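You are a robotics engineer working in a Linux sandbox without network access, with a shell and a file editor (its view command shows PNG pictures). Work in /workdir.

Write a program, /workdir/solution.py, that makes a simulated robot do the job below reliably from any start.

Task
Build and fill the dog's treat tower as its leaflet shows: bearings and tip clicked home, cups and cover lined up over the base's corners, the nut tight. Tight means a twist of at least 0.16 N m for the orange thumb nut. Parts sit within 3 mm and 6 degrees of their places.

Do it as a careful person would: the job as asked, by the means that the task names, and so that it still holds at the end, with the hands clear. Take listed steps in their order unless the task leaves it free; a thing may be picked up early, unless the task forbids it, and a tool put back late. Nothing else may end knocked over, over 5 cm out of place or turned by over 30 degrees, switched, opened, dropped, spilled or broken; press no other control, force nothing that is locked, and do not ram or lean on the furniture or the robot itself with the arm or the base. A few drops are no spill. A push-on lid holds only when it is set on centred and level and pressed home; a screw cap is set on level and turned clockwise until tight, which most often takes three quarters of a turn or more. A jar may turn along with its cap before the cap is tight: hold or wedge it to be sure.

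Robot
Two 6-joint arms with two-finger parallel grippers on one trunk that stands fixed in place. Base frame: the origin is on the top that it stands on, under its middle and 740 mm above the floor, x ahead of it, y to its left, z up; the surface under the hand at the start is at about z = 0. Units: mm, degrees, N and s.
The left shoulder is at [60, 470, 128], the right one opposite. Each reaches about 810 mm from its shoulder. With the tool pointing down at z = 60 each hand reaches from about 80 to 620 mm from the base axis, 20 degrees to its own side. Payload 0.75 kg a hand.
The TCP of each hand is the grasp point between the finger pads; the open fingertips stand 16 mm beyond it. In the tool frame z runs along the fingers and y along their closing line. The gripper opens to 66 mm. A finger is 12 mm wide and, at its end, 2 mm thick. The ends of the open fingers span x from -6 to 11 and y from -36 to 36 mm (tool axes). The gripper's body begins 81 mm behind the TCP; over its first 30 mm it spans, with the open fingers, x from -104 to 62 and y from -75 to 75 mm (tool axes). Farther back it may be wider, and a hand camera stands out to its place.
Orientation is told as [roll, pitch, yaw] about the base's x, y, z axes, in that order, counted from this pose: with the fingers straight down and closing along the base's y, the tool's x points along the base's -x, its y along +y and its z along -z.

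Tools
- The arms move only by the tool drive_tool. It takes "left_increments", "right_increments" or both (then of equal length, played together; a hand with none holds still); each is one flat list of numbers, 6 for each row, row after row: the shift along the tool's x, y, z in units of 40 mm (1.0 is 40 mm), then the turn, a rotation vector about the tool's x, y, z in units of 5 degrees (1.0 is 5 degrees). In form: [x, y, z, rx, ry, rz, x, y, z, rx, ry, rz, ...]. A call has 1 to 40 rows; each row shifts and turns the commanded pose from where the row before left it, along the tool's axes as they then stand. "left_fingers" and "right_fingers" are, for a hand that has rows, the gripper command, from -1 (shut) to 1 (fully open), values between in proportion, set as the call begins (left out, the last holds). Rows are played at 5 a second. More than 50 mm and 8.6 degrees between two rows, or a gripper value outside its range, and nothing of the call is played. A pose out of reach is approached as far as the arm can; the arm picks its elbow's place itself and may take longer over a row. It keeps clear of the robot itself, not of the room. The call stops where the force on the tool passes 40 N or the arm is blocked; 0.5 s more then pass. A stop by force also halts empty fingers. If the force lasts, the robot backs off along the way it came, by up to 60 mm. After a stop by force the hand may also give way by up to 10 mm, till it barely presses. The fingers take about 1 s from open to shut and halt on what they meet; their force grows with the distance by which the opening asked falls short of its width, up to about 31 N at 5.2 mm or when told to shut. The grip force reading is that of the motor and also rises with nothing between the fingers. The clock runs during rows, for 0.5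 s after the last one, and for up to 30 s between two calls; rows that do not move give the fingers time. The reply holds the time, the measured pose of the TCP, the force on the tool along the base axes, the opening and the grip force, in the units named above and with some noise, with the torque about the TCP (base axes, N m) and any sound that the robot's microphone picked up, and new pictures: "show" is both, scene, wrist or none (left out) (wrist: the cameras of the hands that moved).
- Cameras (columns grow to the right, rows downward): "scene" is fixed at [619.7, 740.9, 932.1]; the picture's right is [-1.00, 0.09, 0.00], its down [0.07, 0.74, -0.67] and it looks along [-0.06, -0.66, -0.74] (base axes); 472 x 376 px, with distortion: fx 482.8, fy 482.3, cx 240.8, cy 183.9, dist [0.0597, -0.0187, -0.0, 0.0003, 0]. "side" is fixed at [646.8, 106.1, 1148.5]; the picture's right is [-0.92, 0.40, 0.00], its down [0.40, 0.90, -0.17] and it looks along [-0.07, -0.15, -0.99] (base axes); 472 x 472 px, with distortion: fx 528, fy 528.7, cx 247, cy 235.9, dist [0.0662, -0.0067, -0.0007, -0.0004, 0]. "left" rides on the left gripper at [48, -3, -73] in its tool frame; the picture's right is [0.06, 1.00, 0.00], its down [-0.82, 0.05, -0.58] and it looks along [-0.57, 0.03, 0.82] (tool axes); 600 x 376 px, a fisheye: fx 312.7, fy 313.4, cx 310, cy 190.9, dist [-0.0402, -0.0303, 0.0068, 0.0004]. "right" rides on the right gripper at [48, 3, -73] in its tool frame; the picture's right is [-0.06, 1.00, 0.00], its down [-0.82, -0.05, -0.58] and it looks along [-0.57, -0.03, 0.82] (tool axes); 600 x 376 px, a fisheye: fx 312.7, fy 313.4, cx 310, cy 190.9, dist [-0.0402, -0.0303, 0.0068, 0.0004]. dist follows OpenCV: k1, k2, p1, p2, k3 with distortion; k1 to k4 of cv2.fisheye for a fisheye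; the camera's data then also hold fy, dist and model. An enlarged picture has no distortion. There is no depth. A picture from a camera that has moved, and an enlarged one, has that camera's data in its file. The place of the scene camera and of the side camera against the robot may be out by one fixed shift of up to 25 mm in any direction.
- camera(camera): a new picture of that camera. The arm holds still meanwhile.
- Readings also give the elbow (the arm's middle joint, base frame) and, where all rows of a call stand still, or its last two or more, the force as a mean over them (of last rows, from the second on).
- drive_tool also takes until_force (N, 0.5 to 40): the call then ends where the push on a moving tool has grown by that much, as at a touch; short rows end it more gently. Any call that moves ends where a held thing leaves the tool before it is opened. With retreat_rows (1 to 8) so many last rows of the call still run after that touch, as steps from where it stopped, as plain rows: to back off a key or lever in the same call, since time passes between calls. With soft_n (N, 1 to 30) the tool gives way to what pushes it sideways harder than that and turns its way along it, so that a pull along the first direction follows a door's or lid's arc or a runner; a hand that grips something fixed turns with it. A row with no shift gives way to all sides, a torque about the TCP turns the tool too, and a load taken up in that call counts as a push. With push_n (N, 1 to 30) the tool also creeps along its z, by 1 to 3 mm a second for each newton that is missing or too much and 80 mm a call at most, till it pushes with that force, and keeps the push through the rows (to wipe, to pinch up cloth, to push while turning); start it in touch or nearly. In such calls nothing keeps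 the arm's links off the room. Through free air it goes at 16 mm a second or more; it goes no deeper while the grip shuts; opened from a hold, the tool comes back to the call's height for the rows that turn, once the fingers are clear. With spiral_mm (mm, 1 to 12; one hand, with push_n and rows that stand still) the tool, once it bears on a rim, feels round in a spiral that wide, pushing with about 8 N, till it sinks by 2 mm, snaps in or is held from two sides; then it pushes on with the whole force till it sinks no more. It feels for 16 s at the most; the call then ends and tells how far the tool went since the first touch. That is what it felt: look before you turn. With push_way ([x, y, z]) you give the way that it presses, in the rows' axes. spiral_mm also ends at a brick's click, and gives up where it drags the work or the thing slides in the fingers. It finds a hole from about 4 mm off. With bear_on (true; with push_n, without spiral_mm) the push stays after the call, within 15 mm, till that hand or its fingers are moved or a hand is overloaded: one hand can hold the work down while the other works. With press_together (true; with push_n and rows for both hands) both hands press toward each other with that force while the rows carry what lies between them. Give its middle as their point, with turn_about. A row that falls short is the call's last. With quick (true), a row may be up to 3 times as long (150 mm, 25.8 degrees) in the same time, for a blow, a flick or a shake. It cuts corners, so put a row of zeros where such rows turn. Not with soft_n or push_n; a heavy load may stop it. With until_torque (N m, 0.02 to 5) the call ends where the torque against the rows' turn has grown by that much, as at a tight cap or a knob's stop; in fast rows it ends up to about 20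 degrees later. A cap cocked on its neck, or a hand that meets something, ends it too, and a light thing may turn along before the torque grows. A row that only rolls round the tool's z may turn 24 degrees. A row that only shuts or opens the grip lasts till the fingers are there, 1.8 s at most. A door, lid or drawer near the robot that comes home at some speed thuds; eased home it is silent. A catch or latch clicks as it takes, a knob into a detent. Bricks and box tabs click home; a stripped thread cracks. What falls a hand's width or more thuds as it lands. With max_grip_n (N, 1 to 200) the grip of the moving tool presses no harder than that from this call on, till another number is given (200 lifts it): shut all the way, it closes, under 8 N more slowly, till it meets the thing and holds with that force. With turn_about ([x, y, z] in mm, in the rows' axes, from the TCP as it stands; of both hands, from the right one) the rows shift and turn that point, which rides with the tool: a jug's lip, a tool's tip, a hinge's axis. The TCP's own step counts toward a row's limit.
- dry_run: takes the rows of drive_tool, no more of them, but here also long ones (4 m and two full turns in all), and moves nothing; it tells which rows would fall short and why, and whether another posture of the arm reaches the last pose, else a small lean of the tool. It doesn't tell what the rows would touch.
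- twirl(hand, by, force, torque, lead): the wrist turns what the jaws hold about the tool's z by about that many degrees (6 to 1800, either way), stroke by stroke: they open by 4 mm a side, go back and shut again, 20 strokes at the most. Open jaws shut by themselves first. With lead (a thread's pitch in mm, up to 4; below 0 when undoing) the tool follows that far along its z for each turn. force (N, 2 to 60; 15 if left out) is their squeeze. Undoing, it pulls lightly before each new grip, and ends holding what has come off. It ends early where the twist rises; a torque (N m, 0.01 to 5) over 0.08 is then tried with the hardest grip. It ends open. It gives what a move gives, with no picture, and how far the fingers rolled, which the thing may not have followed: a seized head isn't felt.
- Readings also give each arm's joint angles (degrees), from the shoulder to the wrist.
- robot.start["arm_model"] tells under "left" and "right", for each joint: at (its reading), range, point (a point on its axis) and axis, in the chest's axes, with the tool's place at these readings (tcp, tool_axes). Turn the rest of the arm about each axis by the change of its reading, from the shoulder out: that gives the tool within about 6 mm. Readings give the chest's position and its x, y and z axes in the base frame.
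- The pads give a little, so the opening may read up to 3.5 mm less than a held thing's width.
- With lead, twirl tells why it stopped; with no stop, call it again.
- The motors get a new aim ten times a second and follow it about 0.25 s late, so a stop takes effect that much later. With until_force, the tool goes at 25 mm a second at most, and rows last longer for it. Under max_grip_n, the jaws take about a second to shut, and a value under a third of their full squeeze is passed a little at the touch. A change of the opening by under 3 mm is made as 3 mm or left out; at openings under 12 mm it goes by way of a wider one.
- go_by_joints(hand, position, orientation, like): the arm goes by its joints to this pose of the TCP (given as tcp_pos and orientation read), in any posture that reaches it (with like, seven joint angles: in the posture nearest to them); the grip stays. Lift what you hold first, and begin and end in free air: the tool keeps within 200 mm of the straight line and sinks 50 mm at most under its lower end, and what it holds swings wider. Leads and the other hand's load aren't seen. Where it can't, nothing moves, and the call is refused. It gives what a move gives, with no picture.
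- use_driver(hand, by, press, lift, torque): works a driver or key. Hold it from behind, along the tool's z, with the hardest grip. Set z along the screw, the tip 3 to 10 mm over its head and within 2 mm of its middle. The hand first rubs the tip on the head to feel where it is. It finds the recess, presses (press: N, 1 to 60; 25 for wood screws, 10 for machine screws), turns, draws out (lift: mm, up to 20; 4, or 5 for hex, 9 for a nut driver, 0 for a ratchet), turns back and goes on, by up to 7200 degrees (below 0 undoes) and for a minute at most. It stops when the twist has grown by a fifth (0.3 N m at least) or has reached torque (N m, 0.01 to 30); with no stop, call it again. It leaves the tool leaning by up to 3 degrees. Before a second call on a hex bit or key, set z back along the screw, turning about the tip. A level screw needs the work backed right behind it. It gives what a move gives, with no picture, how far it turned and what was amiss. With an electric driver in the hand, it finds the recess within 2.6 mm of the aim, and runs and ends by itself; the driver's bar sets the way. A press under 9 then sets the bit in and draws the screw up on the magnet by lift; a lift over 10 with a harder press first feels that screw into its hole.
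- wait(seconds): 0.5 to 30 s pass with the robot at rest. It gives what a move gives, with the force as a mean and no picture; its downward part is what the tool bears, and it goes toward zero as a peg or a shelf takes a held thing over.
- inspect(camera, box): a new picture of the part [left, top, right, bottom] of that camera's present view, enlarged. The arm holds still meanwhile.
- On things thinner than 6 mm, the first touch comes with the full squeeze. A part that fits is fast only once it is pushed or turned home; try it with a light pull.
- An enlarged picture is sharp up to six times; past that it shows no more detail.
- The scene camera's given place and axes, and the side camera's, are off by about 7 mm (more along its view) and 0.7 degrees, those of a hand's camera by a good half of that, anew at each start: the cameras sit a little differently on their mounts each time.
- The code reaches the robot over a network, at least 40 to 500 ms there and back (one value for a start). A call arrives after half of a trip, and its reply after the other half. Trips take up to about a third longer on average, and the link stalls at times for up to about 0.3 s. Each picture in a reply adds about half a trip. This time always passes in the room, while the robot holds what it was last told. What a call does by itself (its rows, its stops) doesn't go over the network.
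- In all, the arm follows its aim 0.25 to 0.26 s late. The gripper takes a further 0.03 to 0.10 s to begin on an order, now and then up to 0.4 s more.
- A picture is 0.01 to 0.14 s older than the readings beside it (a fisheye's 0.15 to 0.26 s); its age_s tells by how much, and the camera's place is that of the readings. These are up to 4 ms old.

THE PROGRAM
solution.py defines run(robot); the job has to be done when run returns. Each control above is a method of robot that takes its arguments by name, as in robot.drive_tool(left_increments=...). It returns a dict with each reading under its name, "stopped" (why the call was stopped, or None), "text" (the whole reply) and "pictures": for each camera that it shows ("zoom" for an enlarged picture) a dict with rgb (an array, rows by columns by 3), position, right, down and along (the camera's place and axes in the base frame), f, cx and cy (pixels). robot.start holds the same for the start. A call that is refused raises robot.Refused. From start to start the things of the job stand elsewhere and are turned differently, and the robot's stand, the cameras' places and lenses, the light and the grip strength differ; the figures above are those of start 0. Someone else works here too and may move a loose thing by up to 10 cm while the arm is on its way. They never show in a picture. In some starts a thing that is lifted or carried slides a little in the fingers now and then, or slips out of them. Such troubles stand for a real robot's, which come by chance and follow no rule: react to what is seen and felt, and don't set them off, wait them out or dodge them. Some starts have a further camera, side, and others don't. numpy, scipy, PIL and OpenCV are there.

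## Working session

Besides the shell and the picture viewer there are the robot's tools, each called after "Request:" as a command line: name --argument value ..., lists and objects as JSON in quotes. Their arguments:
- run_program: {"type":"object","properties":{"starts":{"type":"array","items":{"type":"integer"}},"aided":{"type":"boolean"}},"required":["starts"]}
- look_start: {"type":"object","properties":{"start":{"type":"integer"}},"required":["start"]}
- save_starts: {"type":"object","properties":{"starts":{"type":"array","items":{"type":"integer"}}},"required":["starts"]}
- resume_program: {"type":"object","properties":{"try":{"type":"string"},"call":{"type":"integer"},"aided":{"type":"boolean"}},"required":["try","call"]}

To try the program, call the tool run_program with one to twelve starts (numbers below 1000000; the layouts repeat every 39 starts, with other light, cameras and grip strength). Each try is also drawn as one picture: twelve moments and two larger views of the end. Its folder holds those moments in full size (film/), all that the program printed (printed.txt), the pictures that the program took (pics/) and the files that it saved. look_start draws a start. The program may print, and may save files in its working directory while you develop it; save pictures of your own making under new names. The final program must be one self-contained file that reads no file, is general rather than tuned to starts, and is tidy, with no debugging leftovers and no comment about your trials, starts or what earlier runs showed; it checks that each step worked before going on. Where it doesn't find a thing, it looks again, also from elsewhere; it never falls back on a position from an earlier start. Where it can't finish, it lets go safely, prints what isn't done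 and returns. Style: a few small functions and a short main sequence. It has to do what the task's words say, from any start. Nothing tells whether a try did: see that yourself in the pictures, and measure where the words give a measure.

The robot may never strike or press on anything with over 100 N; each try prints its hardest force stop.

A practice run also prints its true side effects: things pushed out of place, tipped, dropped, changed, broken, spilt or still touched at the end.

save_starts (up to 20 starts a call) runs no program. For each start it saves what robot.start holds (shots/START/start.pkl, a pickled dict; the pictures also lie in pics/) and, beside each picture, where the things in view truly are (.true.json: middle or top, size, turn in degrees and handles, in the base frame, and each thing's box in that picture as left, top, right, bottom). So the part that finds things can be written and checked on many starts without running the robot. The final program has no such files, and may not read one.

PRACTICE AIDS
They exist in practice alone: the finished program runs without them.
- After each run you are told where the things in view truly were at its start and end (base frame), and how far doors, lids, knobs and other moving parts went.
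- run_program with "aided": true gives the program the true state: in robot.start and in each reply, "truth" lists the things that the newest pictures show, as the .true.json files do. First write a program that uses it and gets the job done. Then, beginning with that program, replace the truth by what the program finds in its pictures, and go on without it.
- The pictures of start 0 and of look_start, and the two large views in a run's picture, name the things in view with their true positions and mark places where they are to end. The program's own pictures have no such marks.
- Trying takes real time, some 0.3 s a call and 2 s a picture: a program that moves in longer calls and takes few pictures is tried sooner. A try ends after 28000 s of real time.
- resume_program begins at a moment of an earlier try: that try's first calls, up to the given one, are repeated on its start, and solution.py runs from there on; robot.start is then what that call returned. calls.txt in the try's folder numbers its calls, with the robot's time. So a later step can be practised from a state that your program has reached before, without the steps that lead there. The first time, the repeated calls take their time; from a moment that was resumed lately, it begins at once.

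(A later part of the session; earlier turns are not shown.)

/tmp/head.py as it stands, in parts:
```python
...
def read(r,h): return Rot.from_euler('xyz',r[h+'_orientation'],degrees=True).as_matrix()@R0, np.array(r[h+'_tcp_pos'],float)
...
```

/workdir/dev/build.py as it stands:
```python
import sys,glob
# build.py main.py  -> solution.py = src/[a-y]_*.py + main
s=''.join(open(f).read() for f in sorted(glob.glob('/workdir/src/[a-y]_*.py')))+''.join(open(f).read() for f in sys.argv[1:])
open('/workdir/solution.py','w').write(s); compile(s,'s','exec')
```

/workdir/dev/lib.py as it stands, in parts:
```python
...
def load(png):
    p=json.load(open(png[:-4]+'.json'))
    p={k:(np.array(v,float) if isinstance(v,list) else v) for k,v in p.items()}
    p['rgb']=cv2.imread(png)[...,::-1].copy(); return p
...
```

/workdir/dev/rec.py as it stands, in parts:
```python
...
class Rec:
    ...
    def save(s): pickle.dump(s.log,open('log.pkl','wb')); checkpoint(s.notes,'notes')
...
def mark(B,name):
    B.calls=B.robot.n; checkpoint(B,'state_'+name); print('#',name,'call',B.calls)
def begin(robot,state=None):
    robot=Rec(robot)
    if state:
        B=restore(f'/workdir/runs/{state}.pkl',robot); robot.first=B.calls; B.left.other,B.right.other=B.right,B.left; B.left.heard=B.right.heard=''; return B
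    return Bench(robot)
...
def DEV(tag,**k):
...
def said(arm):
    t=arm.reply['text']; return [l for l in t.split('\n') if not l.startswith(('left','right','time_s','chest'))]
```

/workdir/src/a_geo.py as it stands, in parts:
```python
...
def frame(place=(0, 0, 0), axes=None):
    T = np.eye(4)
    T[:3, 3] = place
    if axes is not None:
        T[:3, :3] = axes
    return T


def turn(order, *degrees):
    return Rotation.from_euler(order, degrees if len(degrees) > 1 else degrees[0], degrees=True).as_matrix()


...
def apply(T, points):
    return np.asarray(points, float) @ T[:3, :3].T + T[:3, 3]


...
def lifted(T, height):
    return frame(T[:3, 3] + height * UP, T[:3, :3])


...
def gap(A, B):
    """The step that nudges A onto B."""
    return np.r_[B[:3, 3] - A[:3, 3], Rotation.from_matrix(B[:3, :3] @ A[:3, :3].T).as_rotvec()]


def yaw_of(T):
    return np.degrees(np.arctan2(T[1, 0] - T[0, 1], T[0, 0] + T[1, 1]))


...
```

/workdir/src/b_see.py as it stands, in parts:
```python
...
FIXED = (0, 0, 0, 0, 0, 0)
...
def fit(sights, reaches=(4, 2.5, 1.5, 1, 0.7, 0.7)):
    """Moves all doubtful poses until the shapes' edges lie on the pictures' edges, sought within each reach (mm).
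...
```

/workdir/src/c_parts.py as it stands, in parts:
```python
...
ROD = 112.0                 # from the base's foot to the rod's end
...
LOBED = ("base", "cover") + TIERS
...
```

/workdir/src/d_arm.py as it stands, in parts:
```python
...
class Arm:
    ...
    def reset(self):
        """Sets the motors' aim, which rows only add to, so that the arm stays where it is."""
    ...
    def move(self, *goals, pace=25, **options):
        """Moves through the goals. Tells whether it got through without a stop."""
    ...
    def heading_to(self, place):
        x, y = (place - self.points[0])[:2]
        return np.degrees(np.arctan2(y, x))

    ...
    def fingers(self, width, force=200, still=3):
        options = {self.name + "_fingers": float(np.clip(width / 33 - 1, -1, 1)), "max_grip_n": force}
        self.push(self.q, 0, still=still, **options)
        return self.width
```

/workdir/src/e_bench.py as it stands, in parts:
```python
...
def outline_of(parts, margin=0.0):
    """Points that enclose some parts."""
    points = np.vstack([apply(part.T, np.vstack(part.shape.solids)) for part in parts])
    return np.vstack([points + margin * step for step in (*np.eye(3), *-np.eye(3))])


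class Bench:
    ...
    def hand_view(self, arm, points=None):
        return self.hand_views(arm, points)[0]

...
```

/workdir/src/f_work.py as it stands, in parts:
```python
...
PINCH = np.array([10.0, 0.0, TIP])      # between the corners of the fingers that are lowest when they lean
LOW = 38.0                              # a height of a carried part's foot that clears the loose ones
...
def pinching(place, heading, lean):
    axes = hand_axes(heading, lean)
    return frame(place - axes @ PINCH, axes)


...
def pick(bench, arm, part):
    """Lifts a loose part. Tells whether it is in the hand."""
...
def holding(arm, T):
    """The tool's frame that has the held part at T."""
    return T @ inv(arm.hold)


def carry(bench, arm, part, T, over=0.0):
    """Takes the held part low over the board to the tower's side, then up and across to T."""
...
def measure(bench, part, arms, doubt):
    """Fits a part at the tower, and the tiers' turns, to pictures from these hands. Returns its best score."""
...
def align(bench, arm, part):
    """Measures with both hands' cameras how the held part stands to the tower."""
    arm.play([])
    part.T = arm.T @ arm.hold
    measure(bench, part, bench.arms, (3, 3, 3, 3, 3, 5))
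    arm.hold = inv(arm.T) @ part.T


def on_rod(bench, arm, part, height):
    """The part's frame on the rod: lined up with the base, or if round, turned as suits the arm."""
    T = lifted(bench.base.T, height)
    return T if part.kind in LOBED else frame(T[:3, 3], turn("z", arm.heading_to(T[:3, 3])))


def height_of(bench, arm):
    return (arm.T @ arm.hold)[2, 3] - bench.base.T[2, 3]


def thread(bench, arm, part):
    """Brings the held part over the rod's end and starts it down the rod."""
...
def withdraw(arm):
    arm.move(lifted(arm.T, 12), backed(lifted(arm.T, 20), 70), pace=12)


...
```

View /workdir/runs/026_start4/film.png

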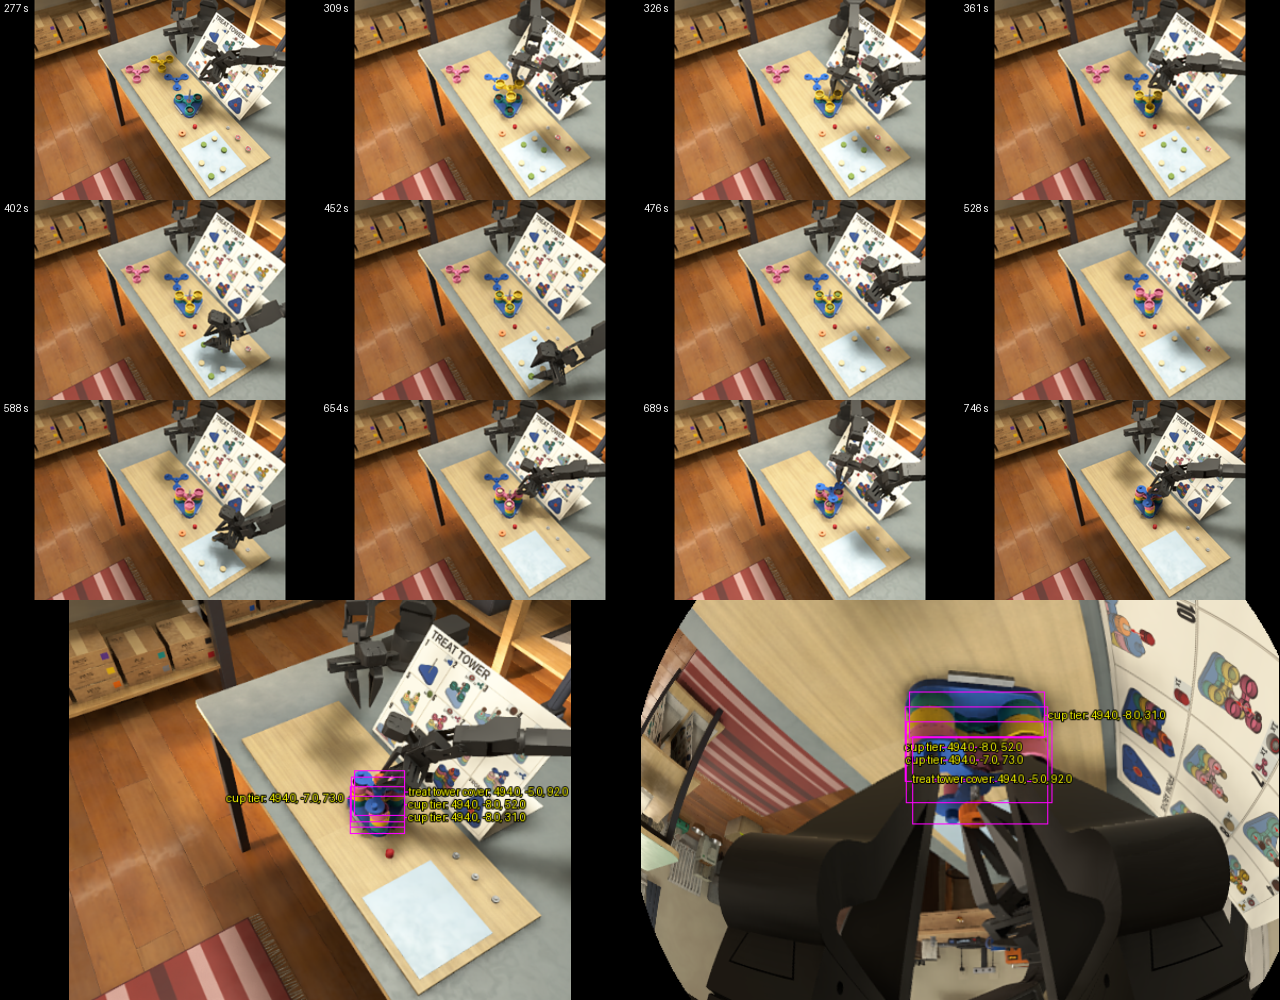

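```bash
cd /workdir; cat > dev/x8.py <<'EOF'
def cov(B,tag):
    c=B.tower[-1]; v=B.hand_view(B.right,outline_of(B.tower,10)); v.pose.doubt=(2,2,2,.3,.3,.3)
    c.doubt=(0,0,0,0,0,10); s=fit([(v,p.shape,p) for p in B.tower if p.kind in LOBED],(10,8,5,4,3,2,1.5,1)); c.doubt=FIXED
    print(tag,B.left.reply['time_s'],'cover yaw %.1f'%yaw_of(c.T),'%.2f'%s[-1],B.left.T[:3,3]); DEV('pic',view=v)
def run(robot):
    B=begin(robot,'025_start4/state_cover')
    try:
        arm=B.left; part=next(p for p in B.loose if p.kind=='nut')
        cov(B,'start'); B.robot.wait(seconds=10); cov(B,'waited')
        print(pick(B,arm,part)); cov(B,'picked')
        T=on_rod(B,arm,part,ROD+10); gate=apply(B.base.T,101*turn('z',110)[:,0]); top=T[2,3]
        for stop in [(*gate[:2], LOW), (*gate[:2], top), (*T[:2, 3], top)]:
            arm.move(holding(arm, frame(stop, T[:3, :3]))); cov(B,'leg')
    finally: B.robot.save()
EOF
python3 dev/build.py dev/rec.py dev/x8.py
```

```text
(no output)
```

Request:
resume_program --try "025_start4" --call 466

```text
start 4: the program ran to its end; ended at 744 s after 17 calls; force stops 0; side effects: tower nut is still touched; picture: runs/027_start4/film.png
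truly, at the start (base frame, mm): cup tier middle [601.0, -170.0, 19.0], turned 90.0 degrees; liver treat middle [625.0, 195.0, 17.0], turned 90.0 degrees; liver treat middle [570.0, 255.0, 17.0], turned 140.0 degrees; liver treat middle [515.0, 315.0, 17.0], turned -170.0 degrees; cup tier middle [455.0, -315.0, 19.0], turned 90.0 degrees; spinach treat middle [570.0, 195.0, 17.0], turned 115.0 degrees; spinach treat middle [515.0, 255.0, 17.0], turned 165.0 degrees; spinach treat middle [625.0, 315.0, 17.0], turned -145.0 degrees; cup tier middle [601.0, -315.0, 19.0], turned 90.0 degrees; oat treat middle [515.0, 195.0, 17.0], turned 140.0 degrees; oat treat middle [625.0, 255.0, 17.0], turned -170.0 degrees; oat treat middle [570.0, 315.0, 17.0], turned -120.0 degrees; treat tower cover middle [455.0, -170.0, 17.0], turned 90.0 degrees; skate bearing middle [430.0, 180.0, 19.0], turned 90.0 degrees; skate bearing middle [430.0, 240.0, 19.0], turned 90.0 degrees; skate bearing middle [430.0, 300.0, 19.0], turned 90.0 degrees
truly, at the end (base frame, mm): cup tier middle [494.0, -8.0, 31.0], turned 90.0 degrees; cup tier middle [494.0, -8.0, 52.0], turned 90.0 degrees; spinach treat middle [459.0, -10.0, 53.0], turned -168.0 degrees; cup tier middle [494.0, -8.0, 73.0], turned 85.0 degrees; oat treat middle [524.0, -56.0, 74.0], turned 125.0 degrees; oat treat middle [534.0, 28.0, 74.0], turned 177.0 degrees; oat treat middle [462.0, -6.0, 74.0], turned -129.0 degrees; treat tower cover middle [494.0, -5.0, 92.0], turned 74.0 degrees; skate bearing middle [506.0, -8.0, 39.0], turned 118.0 degrees; skate bearing middle [506.0, -8.0, 60.0], turned 111.0 degrees; skate bearing middle [506.0, -9.0, 81.0], turned 99.0 degrees; orange thumb nut middle [504.0, -11.0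, 135.0], turned 76.0 degrees; post tip middle [550.0, 105.0, 19.0], turned 90.0 degrees; treat tower base middle [494.0, -9.0, 65.0], turned 90.0 degrees; long plywood board middle [525.0, -10.0, 10.0], turned 90.0 degrees; treat tower leaflet middle [261.0, -36.0, 133.0], turned 90.0 degrees
start 710.0 cover yaw 2.6 0.04 [435.55 143.26 211.07]
waited 710.0 cover yaw 4.6 0.03 [435.55 143.26 211.07]
sight nut 0.74 [-0.42  0.82  2.2   0.    0.    0.  ]
shut off [-1.35  0.65 -2.2 ] w 28.4 F [ 0.8 -1.2 -0.2] 
True
picked 735.8 cover yaw 2.8 0.03 [596.8   97.61  56.02]
leg 738.5 cover yaw 2.7 0.04 [452.07  77.97  56.69]
leg 740.8 cover yaw 3.0 0.04 [451.32  77.4  149.1 ]
leg 743.3 cover yaw -16.0 0.50 [485.64 -18.18 148.47]
```

```bash
cd /workdir; ls runs/027_start4; python3 - <<'EOF'
import cv2,numpy as np
a=[cv2.imread(f'runs/027_start4/{n}') for n in ('d001_pic.jpg','d002_pic.jpg','d007_pic.jpg')]
cv2.imwrite('/tmp/a.png',np.hstack([cv2.resize(i,(450,450)) for i in a]))
EOF
```

```text
calls.txt
d001_pic.jpg
d002_pic.jpg
d003_sight.jpg
d004_pic.jpg
d005_pic.jpg
d006_pic.jpg
d007_pic.jpg
film
film.png
log.pkl
notes.pkl
pics
printed.txt
solution.py
```

View /tmp/a.png

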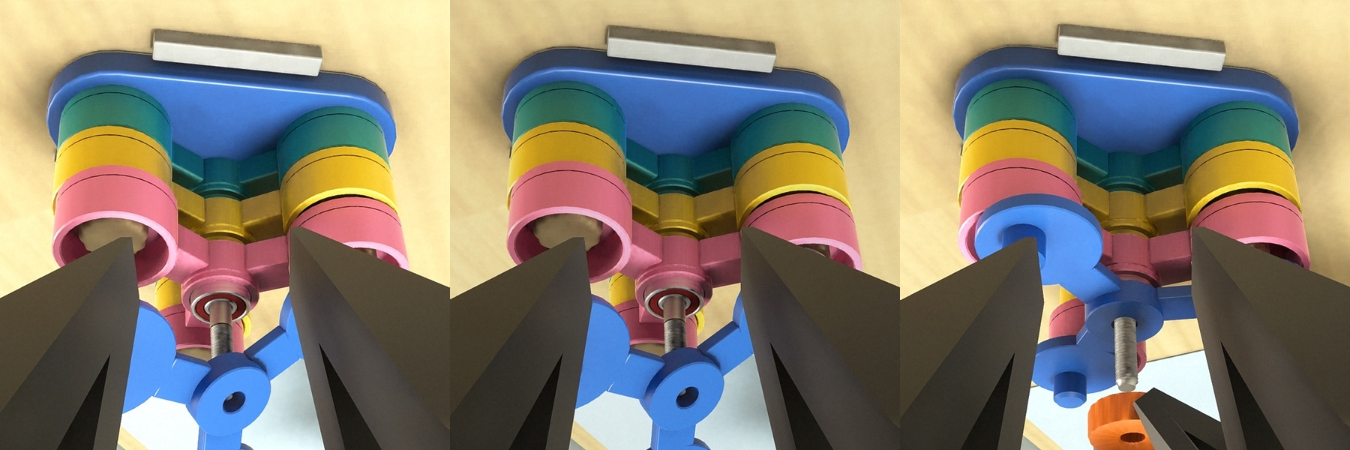

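```bash
cd /workdir
cat > dev/x8.py <<'EOF'
def run(robot):
    B=begin(robot,'026_start4/state_nut_on')
    try:
        arm=B.left; part=next(p for p in B.loose if p.kind=='nut')
        B.tower[-1].T=B.tower[-1].T@frame(axes=turn('z',-15))
        align(B,arm,part); print('h',height_of(B,arm), part.T[:3,3]-B.base.T[:3,3])
        arm.move(holding(arm,on_rod(B,arm,part,height_of(B,arm)-5)),pace=2); print(arm.force,said(arm))
        align(B,arm,part); h=height_of(B,arm); print('h',h)
        radial=arm.heading_to(B.base.middle)
        def at(swing,h): return pinching(apply(B.base.T,(0,0,h+3)),radial+swing,43)
        def sweep(a,b,h,**k):
            r=arm.move(*[at(s,h) for s in np.linspace(a,b,int(abs(a-b)/8)+2)[1:]],pace=36,**k)
            print('sweep',a,b,'off',apply(arm.T,PINCH)-apply(at(b,h),PINCH),'w',arm.width,'F',arm.force,arm.reply['left_torque'],said(arm))
        sweep(0,-40,h-1)
        for k in range(8):
            arm.fingers(38); sweep(-40,40,h); arm.fingers(0,200,4); sweep(40,-40,h-1)
            if k%4==3:
                arm.hold=None; arm.fingers(38); part.T=lifted(B.base.T,h); measure(B,part,B.arms,(1,1,3,2,2,0)); h=part.T[2,3]-B.base.T[2,3]; print('h',h)
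        mark(B,'nut_8')
    finally: B.robot.save()
EOF
python3 dev/build.py dev/rec.py dev/x8.py
```

```text
(no output)
```

Request:
resume_program --try "026_start4" --call 499

```text
start 4: the program ran to its end; ended at 852 s after 62 calls; force stops 0; side effects: none; picture: runs/028_start4/film.png
truly, at the start (base frame, mm): cup tier middle [601.0, -170.0, 19.0], turned 90.0 degrees; liver treat middle [625.0, 195.0, 17.0], turned 90.0 degrees; liver treat middle [570.0, 255.0, 17.0], turned 140.0 degrees; liver treat middle [515.0, 315.0, 17.0], turned -170.0 degrees; cup tier middle [455.0, -315.0, 19.0], turned 90.0 degrees; spinach treat middle [570.0, 195.0, 17.0], turned 115.0 degrees; spinach treat middle [515.0, 255.0, 17.0], turned 165.0 degrees; spinach treat middle [625.0, 315.0, 17.0], turned -145.0 degrees; cup tier middle [601.0, -315.0, 19.0], turned 90.0 degrees; oat treat middle [515.0, 195.0, 17.0], turned 140.0 degrees; oat treat middle [625.0, 255.0, 17.0], turned -170.0 degrees; oat treat middle [570.0, 315.0, 17.0], turned -120.0 degrees; treat tower cover middle [455.0, -170.0, 17.0], turned 90.0 degrees; skate bearing middle [430.0, 180.0, 19.0], turned 90.0 degrees; skate bearing middle [430.0, 240.0, 19.0], turned 90.0 degrees; skate bearing middle [430.0, 300.0, 19.0], turned 90.0 degrees
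truly, at the end (base frame, mm): cup tier middle [494.0, -9.0, 31.0], turned 90.0 degrees; cup tier middle [494.0, -10.0, 52.0], turned 90.0 degrees; cup tier middle [494.0, -9.0, 73.0], turned 85.0 degrees; oat treat middle [525.0, -57.0, 73.0], turned 127.0 degrees; oat treat middle [533.0, 27.0, 74.0], turned 177.0 degrees; oat treat middle [461.0, -8.0, 74.0], turned -128.0 degrees; treat tower cover middle [495.0, -7.0, 92.0], turned 74.0 degrees; skate bearing middle [506.0, -10.0, 81.0], turned 99.0 degrees; orange thumb nut middle [506.0, -10.0, 106.0], turned 81.0 degrees; post tip middle [550.0, 105.0, 19.0], turned 90.0 degrees; treat tower base middle [494.0, -10.0, 65.0], turned 90.0 degrees; long plywood board middle [525.0, -10.0, 10.0], turned 90.0 degrees; treat tower leaflet middle [261.0, -36.0, 133.0], turned 90.0 degrees
align nut [0.48 0.83] [ 0.22 -0.45 -0.21  0.07 -0.01  0.  ]
h 102.38991979378062 [ -0.49  -0.47 102.39]
[ 0.4 -2.5  2. ] []
align nut [0.47 0.83] [-0.44  0.36 -0.11 -0.37 -0.23  0.  ]
h 98.76738352434604
sweep 0 -40 off [ 0.8   1.81 -1.69] w 28.4 F [-7.8  7.4 -0.4] [-0.05, -0.06, 0.04] []
sweep -40 40 off [-1.98 -0.86 -1.26] w 38.4 F [-2.7  5.4 -0.4] [-0.09, -0.03, -0.04] []
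sweep 40 -40 off [0.94 1.79 0.33] w 28.8 F [-9.6  8.5  1.4] [0.04, -0.11, 0.06] []
sweep -40 40 off [-1.48 -0.4  -0.12] w 37.8 F [-3.9  5.4  0. ] [-0.03, -0.03, -0.08] []
sweep 40 -40 off [0.9  1.77 0.93] w 28.9 F [-6.8  6.5  1. ] [0.12, -0.07, 0.08] []
sweep -40 40 off [-1.25 -0.85  0.  ] w 37.9 F [-3.9  4.8 -0.2] [-0.1, -0.03, -0.06] []
sweep 40 -40 off [0.62 0.72 1.01] w 26.9 F [-6.5  4.4 -0.2] [0.05, -0.22, 0.05] []
sweep -40 40 off [-1.52 -0.93 -0.7 ] w 37.9 F [-3.3  6.   0. ] [-0.06, 0.02, -0.06] []
sweep 40 -40 off [0.87 0.76 0.51] w 26.8 F [-6.2  5.  -0.5] [-0.08, -0.16, 0.07] []
align nut [0.63 0.57] [ 0.06 -0.39 -6.43  0.25 -0.08  0.  ]
h 92.33255977085116
sweep -40 40 off [-1.18 -1.45 -0.25] w 37.8 F [-3.2  5.8 -0.5] [-0.1, -0.02, -0.01] []
sweep 40 -40 off [0.89 0.63 0.77] w 27.2 F [-4.8  2.8 -0.2] [-0.06, -0.17, 0.07] []
sweep -40 40 off [-2.63 -1.17  0.07] w 38.2 F [-3.4  5.7 -0.2] [-0.14, 0.01, -0.06] []
sweep 40 -40 off [0.76 1.88 1.58] w 27.9 F [-6.5  6.4  0.1] [-0.02, -0.11, 0.07] []
sweep -40 40 off [-2.69 -1.88 -0.34] w 37.9 F [-3.3  5.6 -0.3] [-0.11, -0.02, -0.08] []
sweep 40 -40 off [0.92 0.9  0.96] w 27.9 F [-5.6  4.9 -0.6] [-0.1, -0.19, 0.1] []
sweep -40 40 off [-2.14 -1.9   0.94] w 37.9 F [-3.4  6.5  0.2] [-0.08, -0.01, -0.07] []
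sweep 40 -40 off [0.78 1.11 2.  ] w 28.4 F [-6.8  5.6  0.1] [-0.1, -0.05, 0.08] []
align nut [0.64 0.63] [-0.05 -0.47 -1.22  0.15 -0.01  0.  ]
h 91.10913915069445
# nut_8 call 561
```

```bash
cd /workdir; ls runs/028_start4 | head -20; python3 - <<'EOF'
import cv2,numpy as np
a=[cv2.imread(f'runs/028_start4/{n}')[:600] for n in ('d003_align.jpg','d004_align.jpg')]
cv2.imwrite('/tmp/a.png',cv2.resize(np.vstack(a),None,fx=.75,fy=.75))
EOF
cat > dev/x8.py <<'EOF'
def run(robot):
    B=begin(robot,'028_start4/state_nut_8')
    try:
        arm=B.left; part=next(p for p in B.loose if p.kind=='nut')
        h=part.T[2,3]-B.base.T[2,3]
        radial=arm.heading_to(B.base.middle)
        def at(swing,h): return pinching(apply(B.base.T,(0,0,h+3)),radial+swing,43)
        def sweep(a,b,h,**k):
            r=arm.move(*[at(s,h) for s in np.linspace(a,b,int(abs(a-b)/8)+2)[1:]],pace=36,**k)
            if k: print('sweep',r,'off',apply(arm.T,PINCH)-apply(at(b,h),PINCH),'%.0f'%np.degrees(gap(arm.T,at(b,h))[5]),'w',arm.width,arm.reply['left_torque'],said(arm))
            return r
        for k in range(28):
            arm.fingers(38); sweep(-40,40,h); arm.fingers(0,200,4); r=sweep(40,-40,h,until_torque=0.2); h=max(85.5,h-0.28)
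            if k%6==5 or not r:
                arm.fingers(38); part.T=lifted(B.base.T,h); measure(B,part,B.arms,(1,1,3,2,2,0)); h=part.T[2,3]-B.base.T[2,3]; print('h',h,[round(yaw_of(p.T),1) for p in B.tower if p.kind in LOBED])
                mark(B,'nut_%d'%k)
            if not r: break
    finally: B.robot.save()
EOF
python3 dev/build.py dev/rec.py dev/x8.py
```

```text
calls.txt
d001_align.jpg
d002_align.jpg
d003_align.jpg
d004_align.jpg
film
film.png
log.pkl
notes.pkl
pics
printed.txt
solution.py
state_nut_8.pkl
```

View /tmp/a.png

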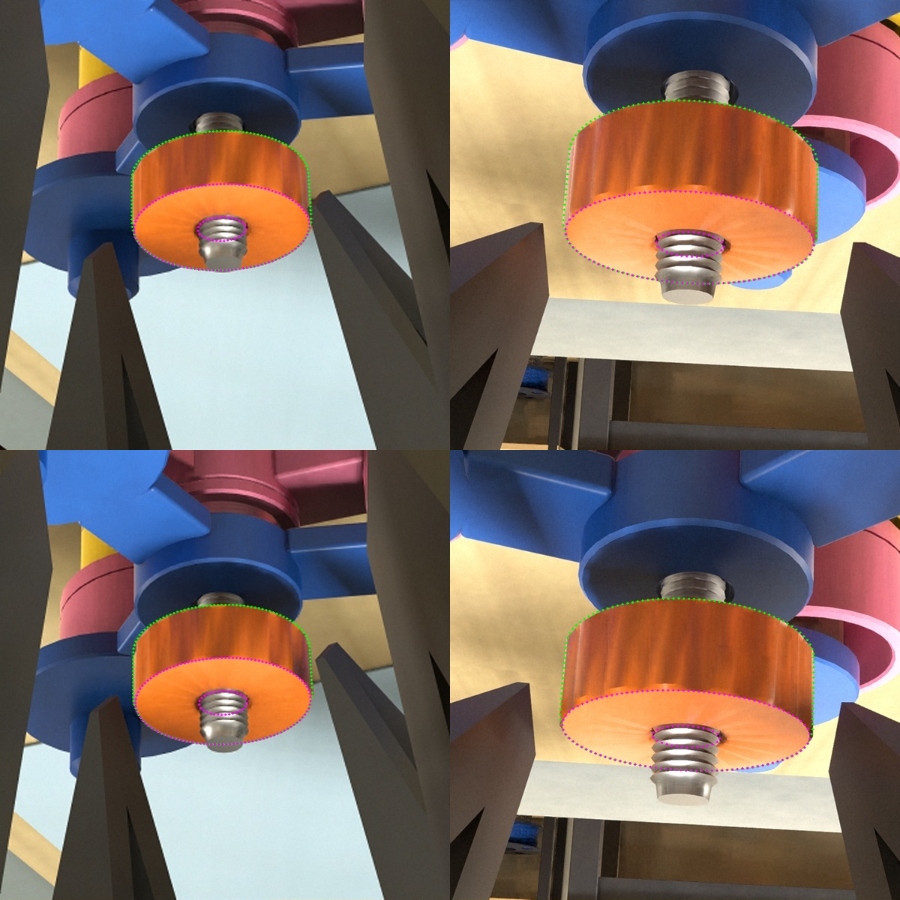

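Request:
resume_program --try "028_start4" --call 561

```text
start 4: the program ran to its end; ended at 1123 s after 118 calls; force stops 0; side effects: none; picture: runs/029_start4/film.png
truly, at the start (base frame, mm): cup tier middle [601.0, -170.0, 19.0], turned 90.0 degrees; liver treat middle [625.0, 195.0, 17.0], turned 90.0 degrees; liver treat middle [570.0, 255.0, 17.0], turned 140.0 degrees; liver treat middle [515.0, 315.0, 17.0], turned -170.0 degrees; cup tier middle [455.0, -315.0, 19.0], turned 90.0 degrees; spinach treat middle [570.0, 195.0, 17.0], turned 115.0 degrees; spinach treat middle [515.0, 255.0, 17.0], turned 165.0 degrees; spinach treat middle [625.0, 315.0, 17.0], turned -145.0 degrees; cup tier middle [601.0, -315.0, 19.0], turned 90.0 degrees; oat treat middle [515.0, 195.0, 17.0], turned 140.0 degrees; oat treat middle [625.0, 255.0, 17.0], turned -170.0 degrees; oat treat middle [570.0, 315.0, 17.0], turned -120.0 degrees; treat tower cover middle [455.0, -170.0, 17.0], turned 90.0 degrees; skate bearing middle [430.0, 180.0, 19.0], turned 90.0 degrees; skate bearing middle [430.0, 240.0, 19.0], turned 90.0 degrees; skate bearing middle [430.0, 300.0, 19.0], turned 90.0 degrees
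truly, at the end (base frame, mm): cup tier middle [494.0, -12.0, 31.0], turned 90.0 degrees; cup tier middle [494.0, -12.0, 52.0], turned 91.0 degrees; spinach treat middle [528.0, 29.0, 53.0], turned -179.0 degrees; cup tier middle [495.0, -11.0, 73.0], turned 86.0 degrees; oat treat middle [532.0, 25.0, 74.0], turned 177.0 degrees; treat tower cover middle [495.0, -9.0, 92.0], turned 75.0 degrees; skate bearing middle [506.0, -12.0, 60.0], turned 112.0 degrees; skate bearing middle [507.0, -12.0, 81.0], turned 100.0 degrees; orange thumb nut middle [506.0, -12.0, 101.0], turned 36.0 degrees; post tip middle [551.0, 104.0, 19.0], turned 90.0 degrees; treat tower base middle [494.0, -12.0, 65.0], turned 90.0 degrees; long plywood board middle [526.0, -11.0, 10.0], turned 90.0 degrees; treat tower leaflet middle [261.0, -36.0, 133.0], turned 90.0 degrees
sweep True off [0.88 1.43 1.39] -0 w 28.8 [0.13, -0.05, 0.08] []
sweep True off [0.85 1.97 1.69] -0 w 28.9 [0.02, -0.06, 0.08] []
sweep True off [0.87 1.23 2.01] -0 w 28.7 [0.04, -0.05, 0.14] []
sweep True off [0.92 1.21 2.24] -0 w 27.0 [-0.03, -0.13, 0.09] []
sweep True off [0.59 1.81 2.86] -0 w 26.9 [0.13, -0.06, 0.07] []
sweep True off [0.83 2.57 2.49] 0 w 27.1 [0.04, -0.3, 0.08] []
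align nut [0.59 0.68] [-0.   -0.32 -0.09  0.2  -0.03 -0.  ]
h 89.343029336044 [np.float64(0.0), np.float64(-0.2), np.float64(-0.1), np.float64(-4.5), np.float64(-15.7)]
# nut_5 call 592
sweep True off [0.78 2.99 3.37] -0 w 26.9 [0.22, -0.04, 0.03] []
sweep True off [0.83 4.6  3.66] -1 w 26.8 [0.03, -0.1, 0.12] []
sweep True off [0.66 3.38 3.75] -0 w 26.9 [0.02, -0.06, 0.09] []
sweep True off [0.67 3.78 4.52] -0 w 26.9 [0.05, -0.04, 0.05] []
sweep True off [0.83 5.37 5.01] -0 w 26.9 [0.05, -0.07, 0.03] []
sweep True off [0.68 4.94 5.78] -0 w 26.7 [0.06, -0.09, 0.08] []
align nut [0.65 0.68] [-0.09 -0.49 -0.2   0.33 -0.02 -0.  ]
h 87.46419790398433 [np.float64(0.0), np.float64(-0.0), np.float64(0.3), np.float64(-4.4), np.float64(-15.8)]
# nut_11 call 623
sweep True off [0.48 5.06 5.78] -0 w 26.7 [0.03, -0.08, 0.11] []
sweep True off [0.57 4.42 6.78] -1 w 26.8 [0.08, 0.03, 0.09] []
sweep True off [0.59 4.86 6.13] -1 w 26.7 [0.07, 0.0, 0.04] []
sweep True off [0.56 4.75 6.42] -1 w 26.7 [0.0, -0.06, 0.08] []
sweep True off [ 1.18  1.1  10.84] -1 w 7.1 [-0.03, -0.04, 0.14] []
sweep True off [ 1.22  0.78 11.83] -1 w 7.1 [-0.07, -0.05, 0.19] []
align nut [0.61 0.66] [-0.3  -0.47  0.5   0.28  0.04 -0.  ]
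h 86.28102602335645 [np.float64(0.0), np.float64(0.3), np.float64(0.8), np.float64(-4.1), np.float64(-15.2)]
# nut_17 call 654
sweep True off [ 1.14  0.96 10.97] -1 w 7.1 [-0.06, -0.07, 0.15] []
sweep True off [ 1.08  0.62 11.39] -1 w 7.1 [-0.07, -0.04, 0.16] []
sweep True off [1.3  5.07 7.14] -1 w 26.8 [0.07, -0.03, 0.11] []
sweep False off [ 0.39  0.55 11.32] -26 w 7.1 [-0.18, -0.1, 0.03] []
align nut [0.53 0.64] [-0.19 -0.37  0.62  0.26 -0.05  0.  ]
h 86.12144679436102 [np.float64(0.0), np.float64(0.3), np.float64(0.7), np.float64(-4.0), np.float64(-14.6)]
# nut_21 call 679
```

```bash
cd /workdir; cat > /tmp/t.py <<'EOF'
exec(open('/workdir/dev/lib.py').read())
for run in ('028_start4','029_start4'):
    L=pickle.load(open(f'/workdir/runs/{run}/log.pkl','rb'))
    for i,(n,k,r) in enumerate(L[:40]):
        if 'left_increments' in k: print(i,len(k['left_increments'])//6,r['time_s'],np.array(r['left_joint angles']),np.array(r['left_tcp_pos']),r['left_width'],[l for l in r['text'].split('\n') if not l.startswith(('left','right','time_s','chest'))])
EOF
python3 /tmp/t.py | cut -c1-170
```

```text
1 1 746.8 [46.5 34.2  0.  68.3  2.8 34.1 -5.7] [502.4  -3.7 132.7] 28.4 []
2 1 747.6 [46.5 34.2  0.  68.3  2.8 34.1 -5.7] [502.4  -3.7 132.5] 28.4 []
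8 5 751.7 [46.3 34.5  0.  68.5  3.5 33.5 -6.2] [503.   -4.1 129.3] 28.4 []
9 1 752.6 [46.3 34.5  0.  68.6  3.5 33.5 -6.2] [503.   -4.1 129. ] 28.4 []
10 1 753.4 [46.3 34.5  0.  68.6  3.5 33.5 -6.2] [503.   -4.1 128.8] 28.4 []
16 8 758.0 [ 37.3  46.1   0.   48.1  37.5  61.  -64.1] [507.2  -4.7 126.7] 28.4 []
17 5 759.6 [ 37.3  46.1   0.   47.9  37.5  61.  -64.4] [507.3  -5.2 127.5] 38.4 []
18 14 763.1 [ 56.3  43.9   0.   51.9 -35.7  57.1  57.6] [498.9 -11.  125.7] 38.4 []
19 7 765.1 [ 56.1  44.1   0.   51.5 -35.7  57.6  57.5] [501.1  -8.6 126.2] 28.8 []
20 14 768.6 [ 37.3  46.    0.   47.7  37.3  61.2 -64.1] [507.2  -4.7 128.7] 28.8 []
21 5 770.3 [ 37.3  46.3   0.   47.4  37.   61.3 -64.1] [508.1  -4.7 127.1] 37.8 []
22 14 773.7 [ 56.2  44.1   0.   51.3 -35.3  57.6  57.2] [499.5 -10.6 126.9] 37.8 []
23 6 775.6 [ 56.   44.2   0.   50.9 -35.1  58.2  57.3] [500.6  -8.5 126.9] 28.9 []
24 14 779.1 [ 37.3  45.8   0.   48.   37.4  61.  -64. ] [507.2  -4.7 129.3] 28.9 []
25 5 780.7 [ 37.3  45.9   0.   47.5  37.1  61.1 -64. ] [508.2  -4.6 131.8] 37.9 []
26 14 784.2 [ 56.2  44.1   0.   51.5 -35.6  57.3  57.4] [499.6 -11.  127. ] 37.9 []
27 7 786.2 [ 56.1  44.2   0.   51.1 -35.6  58.   57.4] [500.8  -8.7 126.8] 28.1 []
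28 14 789.7 [ 37.4  45.9   0.   47.9  37.6  60.9 -64.6] [506.9  -5.7 129.4] 26.9 []
29 5 791.4 [ 37.4  46.    0.   47.3  37.4  61.5 -64.2] [506.9  -5.6 131.3] 37.9 []
30 14 795.0 [ 56.2  44.3   0.   51.1 -35.4  57.7  57.4] [499.4 -11.1 126.3] 37.9 []
31 6 796.8 [ 56.   44.3   0.   50.9 -35.3  57.9  57.4] [501.2  -9.2 126.4] 26.7 []
32 14 800.4 [ 37.4  46.1   0.   47.6  37.4  61.1 -63.9] [507.2  -5.7 128.9] 26.8 []
33 5 802.0 [ 37.4  46.1   0.   47.1  37.1  61.4 -63.7] [508.1  -5.4 131. ] 37.8 []
34 1 802.9 [ 37.4  46.1   0.   47.1  37.1  61.4 -63.7] [508.1  -5.4 131.1] 37.8 []
1 4 853.3 [ 37.4  46.    0.   48.3  37.8  60.6 -64.3] [507.   -5.6 126.9] 38.4 []
2 14 856.8 [ 56.4  44.3   0.   52.4 -36.2  56.5  58.4] [498.2 -12.3 120.1] 38.4 []
3 7 858.8 [ 56.1  44.3   0.   52.2 -36.1  56.8  58. ] [500.1  -9.7 120.9] 28.8 []
4 14 862.3 [ 37.4  45.8   0.   49.4  37.7  59.7 -64.7] [507.2  -5.  123.1] 28.8 []
5 6 864.1 [ 37.4  46.    0.   48.9  37.7  60.1 -64.7] [507.3  -5.1 124. ] 37.8 []
6 14 867.6 [ 56.5  44.2   0.   52.5 -36.3  56.5  58.5] [497.9 -12.1 120.2] 37.8 []
7 7 869.7 [ 56.2  44.3   0.   52.1 -36.   57.   58.2] [499.7  -9.8 120.7] 28.9 []
8 14 873.1 [ 37.3  46.    0.   48.8  37.6  60.3 -64.5] [507.2  -4.5 123.1] 28.9 []
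9 5 874.8 [ 37.4  46.    0.   48.8  37.7  60.1 -64.5] [507.7  -4.8 123.2] 37.9 []
10 14 878.4 [ 56.3  44.3   0.   52.2 -36.   56.5  58.3] [498.6 -12.1 120.6] 37.9 []
11 7 880.4 [ 56.1  44.3   0.   52.1 -35.7  56.7  58.2] [500.6  -9.9 120.5] 28.8 []
12 14 883.9 [ 37.4  45.6   0.   49.8  38.3  59.2 -65.2] [507.1  -4.9 123.1] 28.7 []
13 6 885.7 [ 37.4  46.    0.   49.4  37.9  59.7 -65. ] [506.8  -5.2 121.3] 37.7 []
14 14 889.2 [ 56.4  44.5   0.   51.9 -35.8  56.9  58.1] [498.2 -12.3 120.7] 37.7 []
15 6 891.0 [ 56.1  44.5   0.   51.8 -35.7  57.   58.1] [500.5 -10.3 120.5] 27.5 []
16 14 894.5 [ 37.4  45.8   0.   49.2  37.7  59.7 -64.8] [507.2  -5.2 123.1] 27.0 []
17 6 896.4 [ 37.4  46.2   0.   49.   37.7  59.9 -65. ] [506.7  -5.3 120.6] 38.0 []
18 14 899.9 [ 56.4  44.1   0.   52.5 -35.8  56.5  58.5] [497.2 -12.4 120.7] 38.0 []
19 7 901.9 [ 56.2  44.2   0.   52.3 -35.7  56.8  58.5] [499.2  -9.9 121. ] 26.9 []
20 14 905.4 [ 37.3  45.5   0.   49.9  38.2  59.3 -64.9] [506.9  -4.4 123.4] 26.9 []
21 6 907.2 [ 37.4  45.5   0.   49.6  38.   59.6 -65. ] [506.6  -4.7 124.8] 37.9 []
22 14 910.7 [ 56.4  44.1   0.   52.7 -35.9  56.3  58.5] [497.  -12.4 120.3] 37.9 []
23 7 912.8 [ 56.3  44.    0.   52.9 -36.3  56.4  58.7] [499.1  -9.8 120.3] 27.7 []
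24 14 916.6 [ 37.3  45.8   0.   49.4  38.   59.9 -65.6] [507.1  -3.8 122.8] 27.1 []
25 6 918.5 [ 37.4  45.8   0.   49.4  37.7  60.  -65.2] [506.5  -3.8 121.8] 38.1 []
26 1 919.3 [ 37.4  45.8   0.   49.5  37.7  60.  -65.2] [506.5  -3.8 121.9] 38.1 []
32 4 923.2 [ 37.4  45.7   0.   49.6  37.7  59.8 -65.2] [506.5  -3.8 122.2] 38.1 []
33 14 926.7 [ 56.5  43.9   0.   53.  -36.3  56.2  58.8] [496.8 -12.1 120.9] 38.1 []
34 7 928.7 [ 56.3  43.9   0.   52.8 -36.2  56.5  58.7] [498.5 -10.  120.8] 27.9 []
35 14 932.3 [ 37.3  45.5   0.   49.8  37.6  59.7 -65.1] [507.   -3.5 123.3] 26.9 []
36 6 934.1 [ 37.4  45.5   0.   50.1  37.7  59.4 -65.2] [506.7  -3.6 121.8] 37.9 []
37 14 937.6 [ 56.4  43.7   0.   53.3 -36.4  56.   59.3] [497.3 -11.2 121. ] 37.9 []
38 8 939.9 [ 56.6  43.6   0.   53.5 -36.7  56.5  59.5] [495.3 -10.3 120.9] 26.8 []
39 14 943.7 [ 37.2  45.    0.   50.8  37.8  59.1 -65.1] [507.1  -1.8 123.3] 26.8 []
```

```bash
cd /workdir
cat > dev/x8.py <<'EOF'
def run(robot):
    B=begin(robot,'029_start4/state_nut_11')
    try:
        arm=B.left; part=next(p for p in B.loose if p.kind=='nut')
        h=part.T[2,3]-B.base.T[2,3]
        radial=arm.heading_to(B.base.middle)
        def at(swing,h): return pinching(apply(B.base.T,(0,0,h+3)),radial+swing,43)
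        def sweep(a,b,h,pace=36,**k):
            r=arm.move(*[at(s,h) for s in np.linspace(a,b,int(abs(a-b)/8)+2)[1:]],pace=pace,**k)
            if k: print('sweep',r,'off',apply(arm.T,PINCH)-apply(at(b,h),PINCH),'%.0f'%np.degrees(gap(arm.T,at(b,h))[5]),'w',arm.width,arm.reply['left_torque'],said(arm))
            return r
        def look():
            arm.fingers(38); part.T=lifted(B.base.T,h); measure(B,part,B.arms,(1,1,3,2,2,0)); print('h',part.T[2,3]-B.base.T[2,3],np.array([yaw_of(p.T) for p in B.tower if p.kind in LOBED]))
        n=0
        for k in range(14):
            arm.fingers(38); arm.reset(); sweep(np.degrees(gap(at(0,h),arm.T)[5]),40,h); arm.fingers(0,200,4); r=sweep(40,-40,h,pace=18,until_torque=0.2); h=max(85.5,h-0.28)
            if not r:
                look(); n+=1; mark(B,'tight%d'%n)
                if n==3: break
    finally: B.robot.save()
EOF
python3 dev/build.py dev/rec.py dev/x8.py
```

```text
(no output)
```

Request:
resume_program --try "029_start4" --call 623

```text
start 4: the program ran to its end; ended at 1186 s after 70 calls; force stops 0; side effects: tower nut is still touched; picture: runs/030_start4/film.png
truly, at the start (base frame, mm): cup tier middle [601.0, -170.0, 19.0], turned 90.0 degrees; liver treat middle [625.0, 195.0, 17.0], turned 90.0 degrees; liver treat middle [570.0, 255.0, 17.0], turned 140.0 degrees; liver treat middle [515.0, 315.0, 17.0], turned -170.0 degrees; cup tier middle [455.0, -315.0, 19.0], turned 90.0 degrees; spinach treat middle [570.0, 195.0, 17.0], turned 115.0 degrees; spinach treat middle [515.0, 255.0, 17.0], turned 165.0 degrees; spinach treat middle [625.0, 315.0, 17.0], turned -145.0 degrees; cup tier middle [601.0, -315.0, 19.0], turned 90.0 degrees; oat treat middle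 [515.0, 195.0, 17.0], turned 140.0 degrees; oat treat middle [625.0, 255.0, 17.0], turned -170.0 degrees; oat treat middle [570.0, 315.0, 17.0], turned -120.0 degrees; treat tower cover middle [455.0, -170.0, 17.0], turned 90.0 degrees; skate bearing middle [430.0, 180.0, 19.0], turned 90.0 degrees; skate bearing middle [430.0, 240.0, 19.0], turned 90.0 degrees; skate bearing middle [430.0, 300.0, 19.0], turned 90.0 degrees
truly, at the end (base frame, mm): cup tier middle [493.0, -9.0, 31.0], turned 88.0 degrees; cup tier middle [493.0, -10.0, 52.0], turned 89.0 degrees; spinach treat middle [525.0, 34.0, 53.0], turned 179.0 degrees; cup tier middle [493.0, -8.0, 73.0], turned 84.0 degrees; oat treat middle [520.0, -49.0, 74.0], turned 126.0 degrees; oat treat middle [530.0, 32.0, 74.0], turned 175.0 degrees; oat treat middle [458.0, -1.0, 74.0], turned -129.0 degrees; treat tower cover middle [493.0, -6.0, 92.0], turned 73.0 degrees; skate bearing middle [505.0, -10.0, 60.0], turned 110.0 degrees; skate bearing middle [505.0, -9.0, 81.0], turned 98.0 degrees; orange thumb nut middle [505.0, -10.0, 102.0], turned 34.0 degrees; post tip middle [550.0, 105.0, 19.0], turned 90.0 degrees; treat tower base middle [493.0, -10.0, 65.0], turned 88.0 degrees; long plywood board middle [525.0, -10.0, 10.0], turned 90.0 degrees; treat tower leaflet middle [261.0, -36.0, 133.0], turned 90.0 degrees
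sweep True off [ 1.06  1.31 -0.72] -0 w 28.7 [-0.18, -0.03, 0.11] []
sweep True off [ 1.09  0.79 -0.35] -0 w 28.8 [0.07, -0.01, 0.12] []
sweep True off [ 1.17  1.52 -0.96] -0 w 27.2 [-0.13, -0.15, 0.06] []
sweep True off [ 1.01  1.22 -1.29] -0 w 27.5 [0.09, -0.05, 0.09] []
sweep True off [ 1.12  0.95 -0.41] -0 w 28.5 [-0.14, -0.11, 0.07] []
sweep True off [ 0.11  1.05 -1.52] -2 w 28.0 [0.04, -0.09, 0.56] []
sweep True off [ 0.14  0.58 -0.24] -2 w 28.0 [0.02, -0.13, 0.53] []
sweep True off [ 0.36 -1.98 -0.64] -2 w 27.8 [0.0, -0.23, 0.7] []
sweep True off [-3.27 -5.65  3.88] 0 w 24.4 [-0.03, -0.12, 0.18] []
sweep True off [ 0.1  -1.56  0.07] -2 w 27.8 [-0.01, -0.19, 0.66] []
sweep True off [-2.78 -6.18  4.47] -0 w 24.4 [-0.12, -0.13, 0.15] []
sweep True off [ 0.28 -2.02 -0.42] -2 w 27.8 [-0.01, -0.19, 0.7] []
sweep True off [-3.12 -5.82  3.89] 0 w 24.4 [-0.05, -0.15, 0.17] []
sweep True off [ 0.17 -1.49 -0.03] -2 w 27.8 [-0.05, -0.21, 0.65] []
```

```bash
cd /workdir
cat > dev/x8.py <<'EOF'
def run(robot):
    B=begin(robot,'029_start4/state_nut_11')
    try:
        arm=B.left; part=next(p for p in B.loose if p.kind=='nut')
        h=part.T[2,3]-B.base.T[2,3]
        radial=arm.heading_to(B.base.middle)
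        def at(swing,h): return pinching(apply(B.base.T,(0,0,h+3)),radial+swing,43)
        def sweep(a,b,h,pace=36,**k):
            r=arm.move(*[at(s,h) for s in np.linspace(a,b,int(abs(a-b)/8)+2)[1:]],pace=pace,**k)
            if k: print('sweep',b,'off',apply(arm.T,PINCH)-apply(at(b,h),PINCH),'%.1f'%np.degrees(gap(arm.T,at(b,h))[5]),'w',arm.width,arm.reply['left_grip_force'],arm.reply['left_torque'][2],said(arm))
            return r
        def look():
            arm.fingers(42); part.T=lifted(B.base.T,h); measure(B,part,B.arms,(1,1,3,2,2,0)); print('h',part.T[2,3]-B.base.T[2,3],np.array([yaw_of(p.T) for p in B.tower if p.kind in LOBED]))
        n=0
        for k in range(10):
            arm.fingers(42); sweep(np.degrees(gap(at(0,h),arm.T)[5]),40,h); arm.reset(); arm.fingers(0,18,7); h=max(86,h-0.28)
            for a in ((40,20,0,-20) if k>3 else (40,)):
                sweep(a,a-20 if k>3 else -40,h,still=4)
                n+=arm.reply['left_torque'][2]>0.25
                if n>=2: break
            if n>=2: break
        look(); withdraw(arm); B.loose.remove(part); B.tower.append(part); mark(B,'tight')
        part=next(p for p in B.loose if p.kind=='tip')
        print(pick(B,arm,part))
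        carry(B,arm,part,on_rod(B,arm,part,ROD+10)); arm.reset()
        align(B,arm,part); print('h',height_of(B,arm))
        for h in (ROD+4,ROD-5):
            arm.move(holding(arm,on_rod(B,arm,part,h)),pace=3)
        DEV('peck', arm=arm, goal=holding(arm, on_rod(B, arm, part, h)))
        align(B,arm,part); print('h',height_of(B,arm), part.T[:3,3]-B.base.T[:3,3])
        mark(B,'tip_on')
    finally: B.robot.save()
EOF
python3 dev/build.py dev/rec.py dev/x8.py
```

```text
(no output)
```

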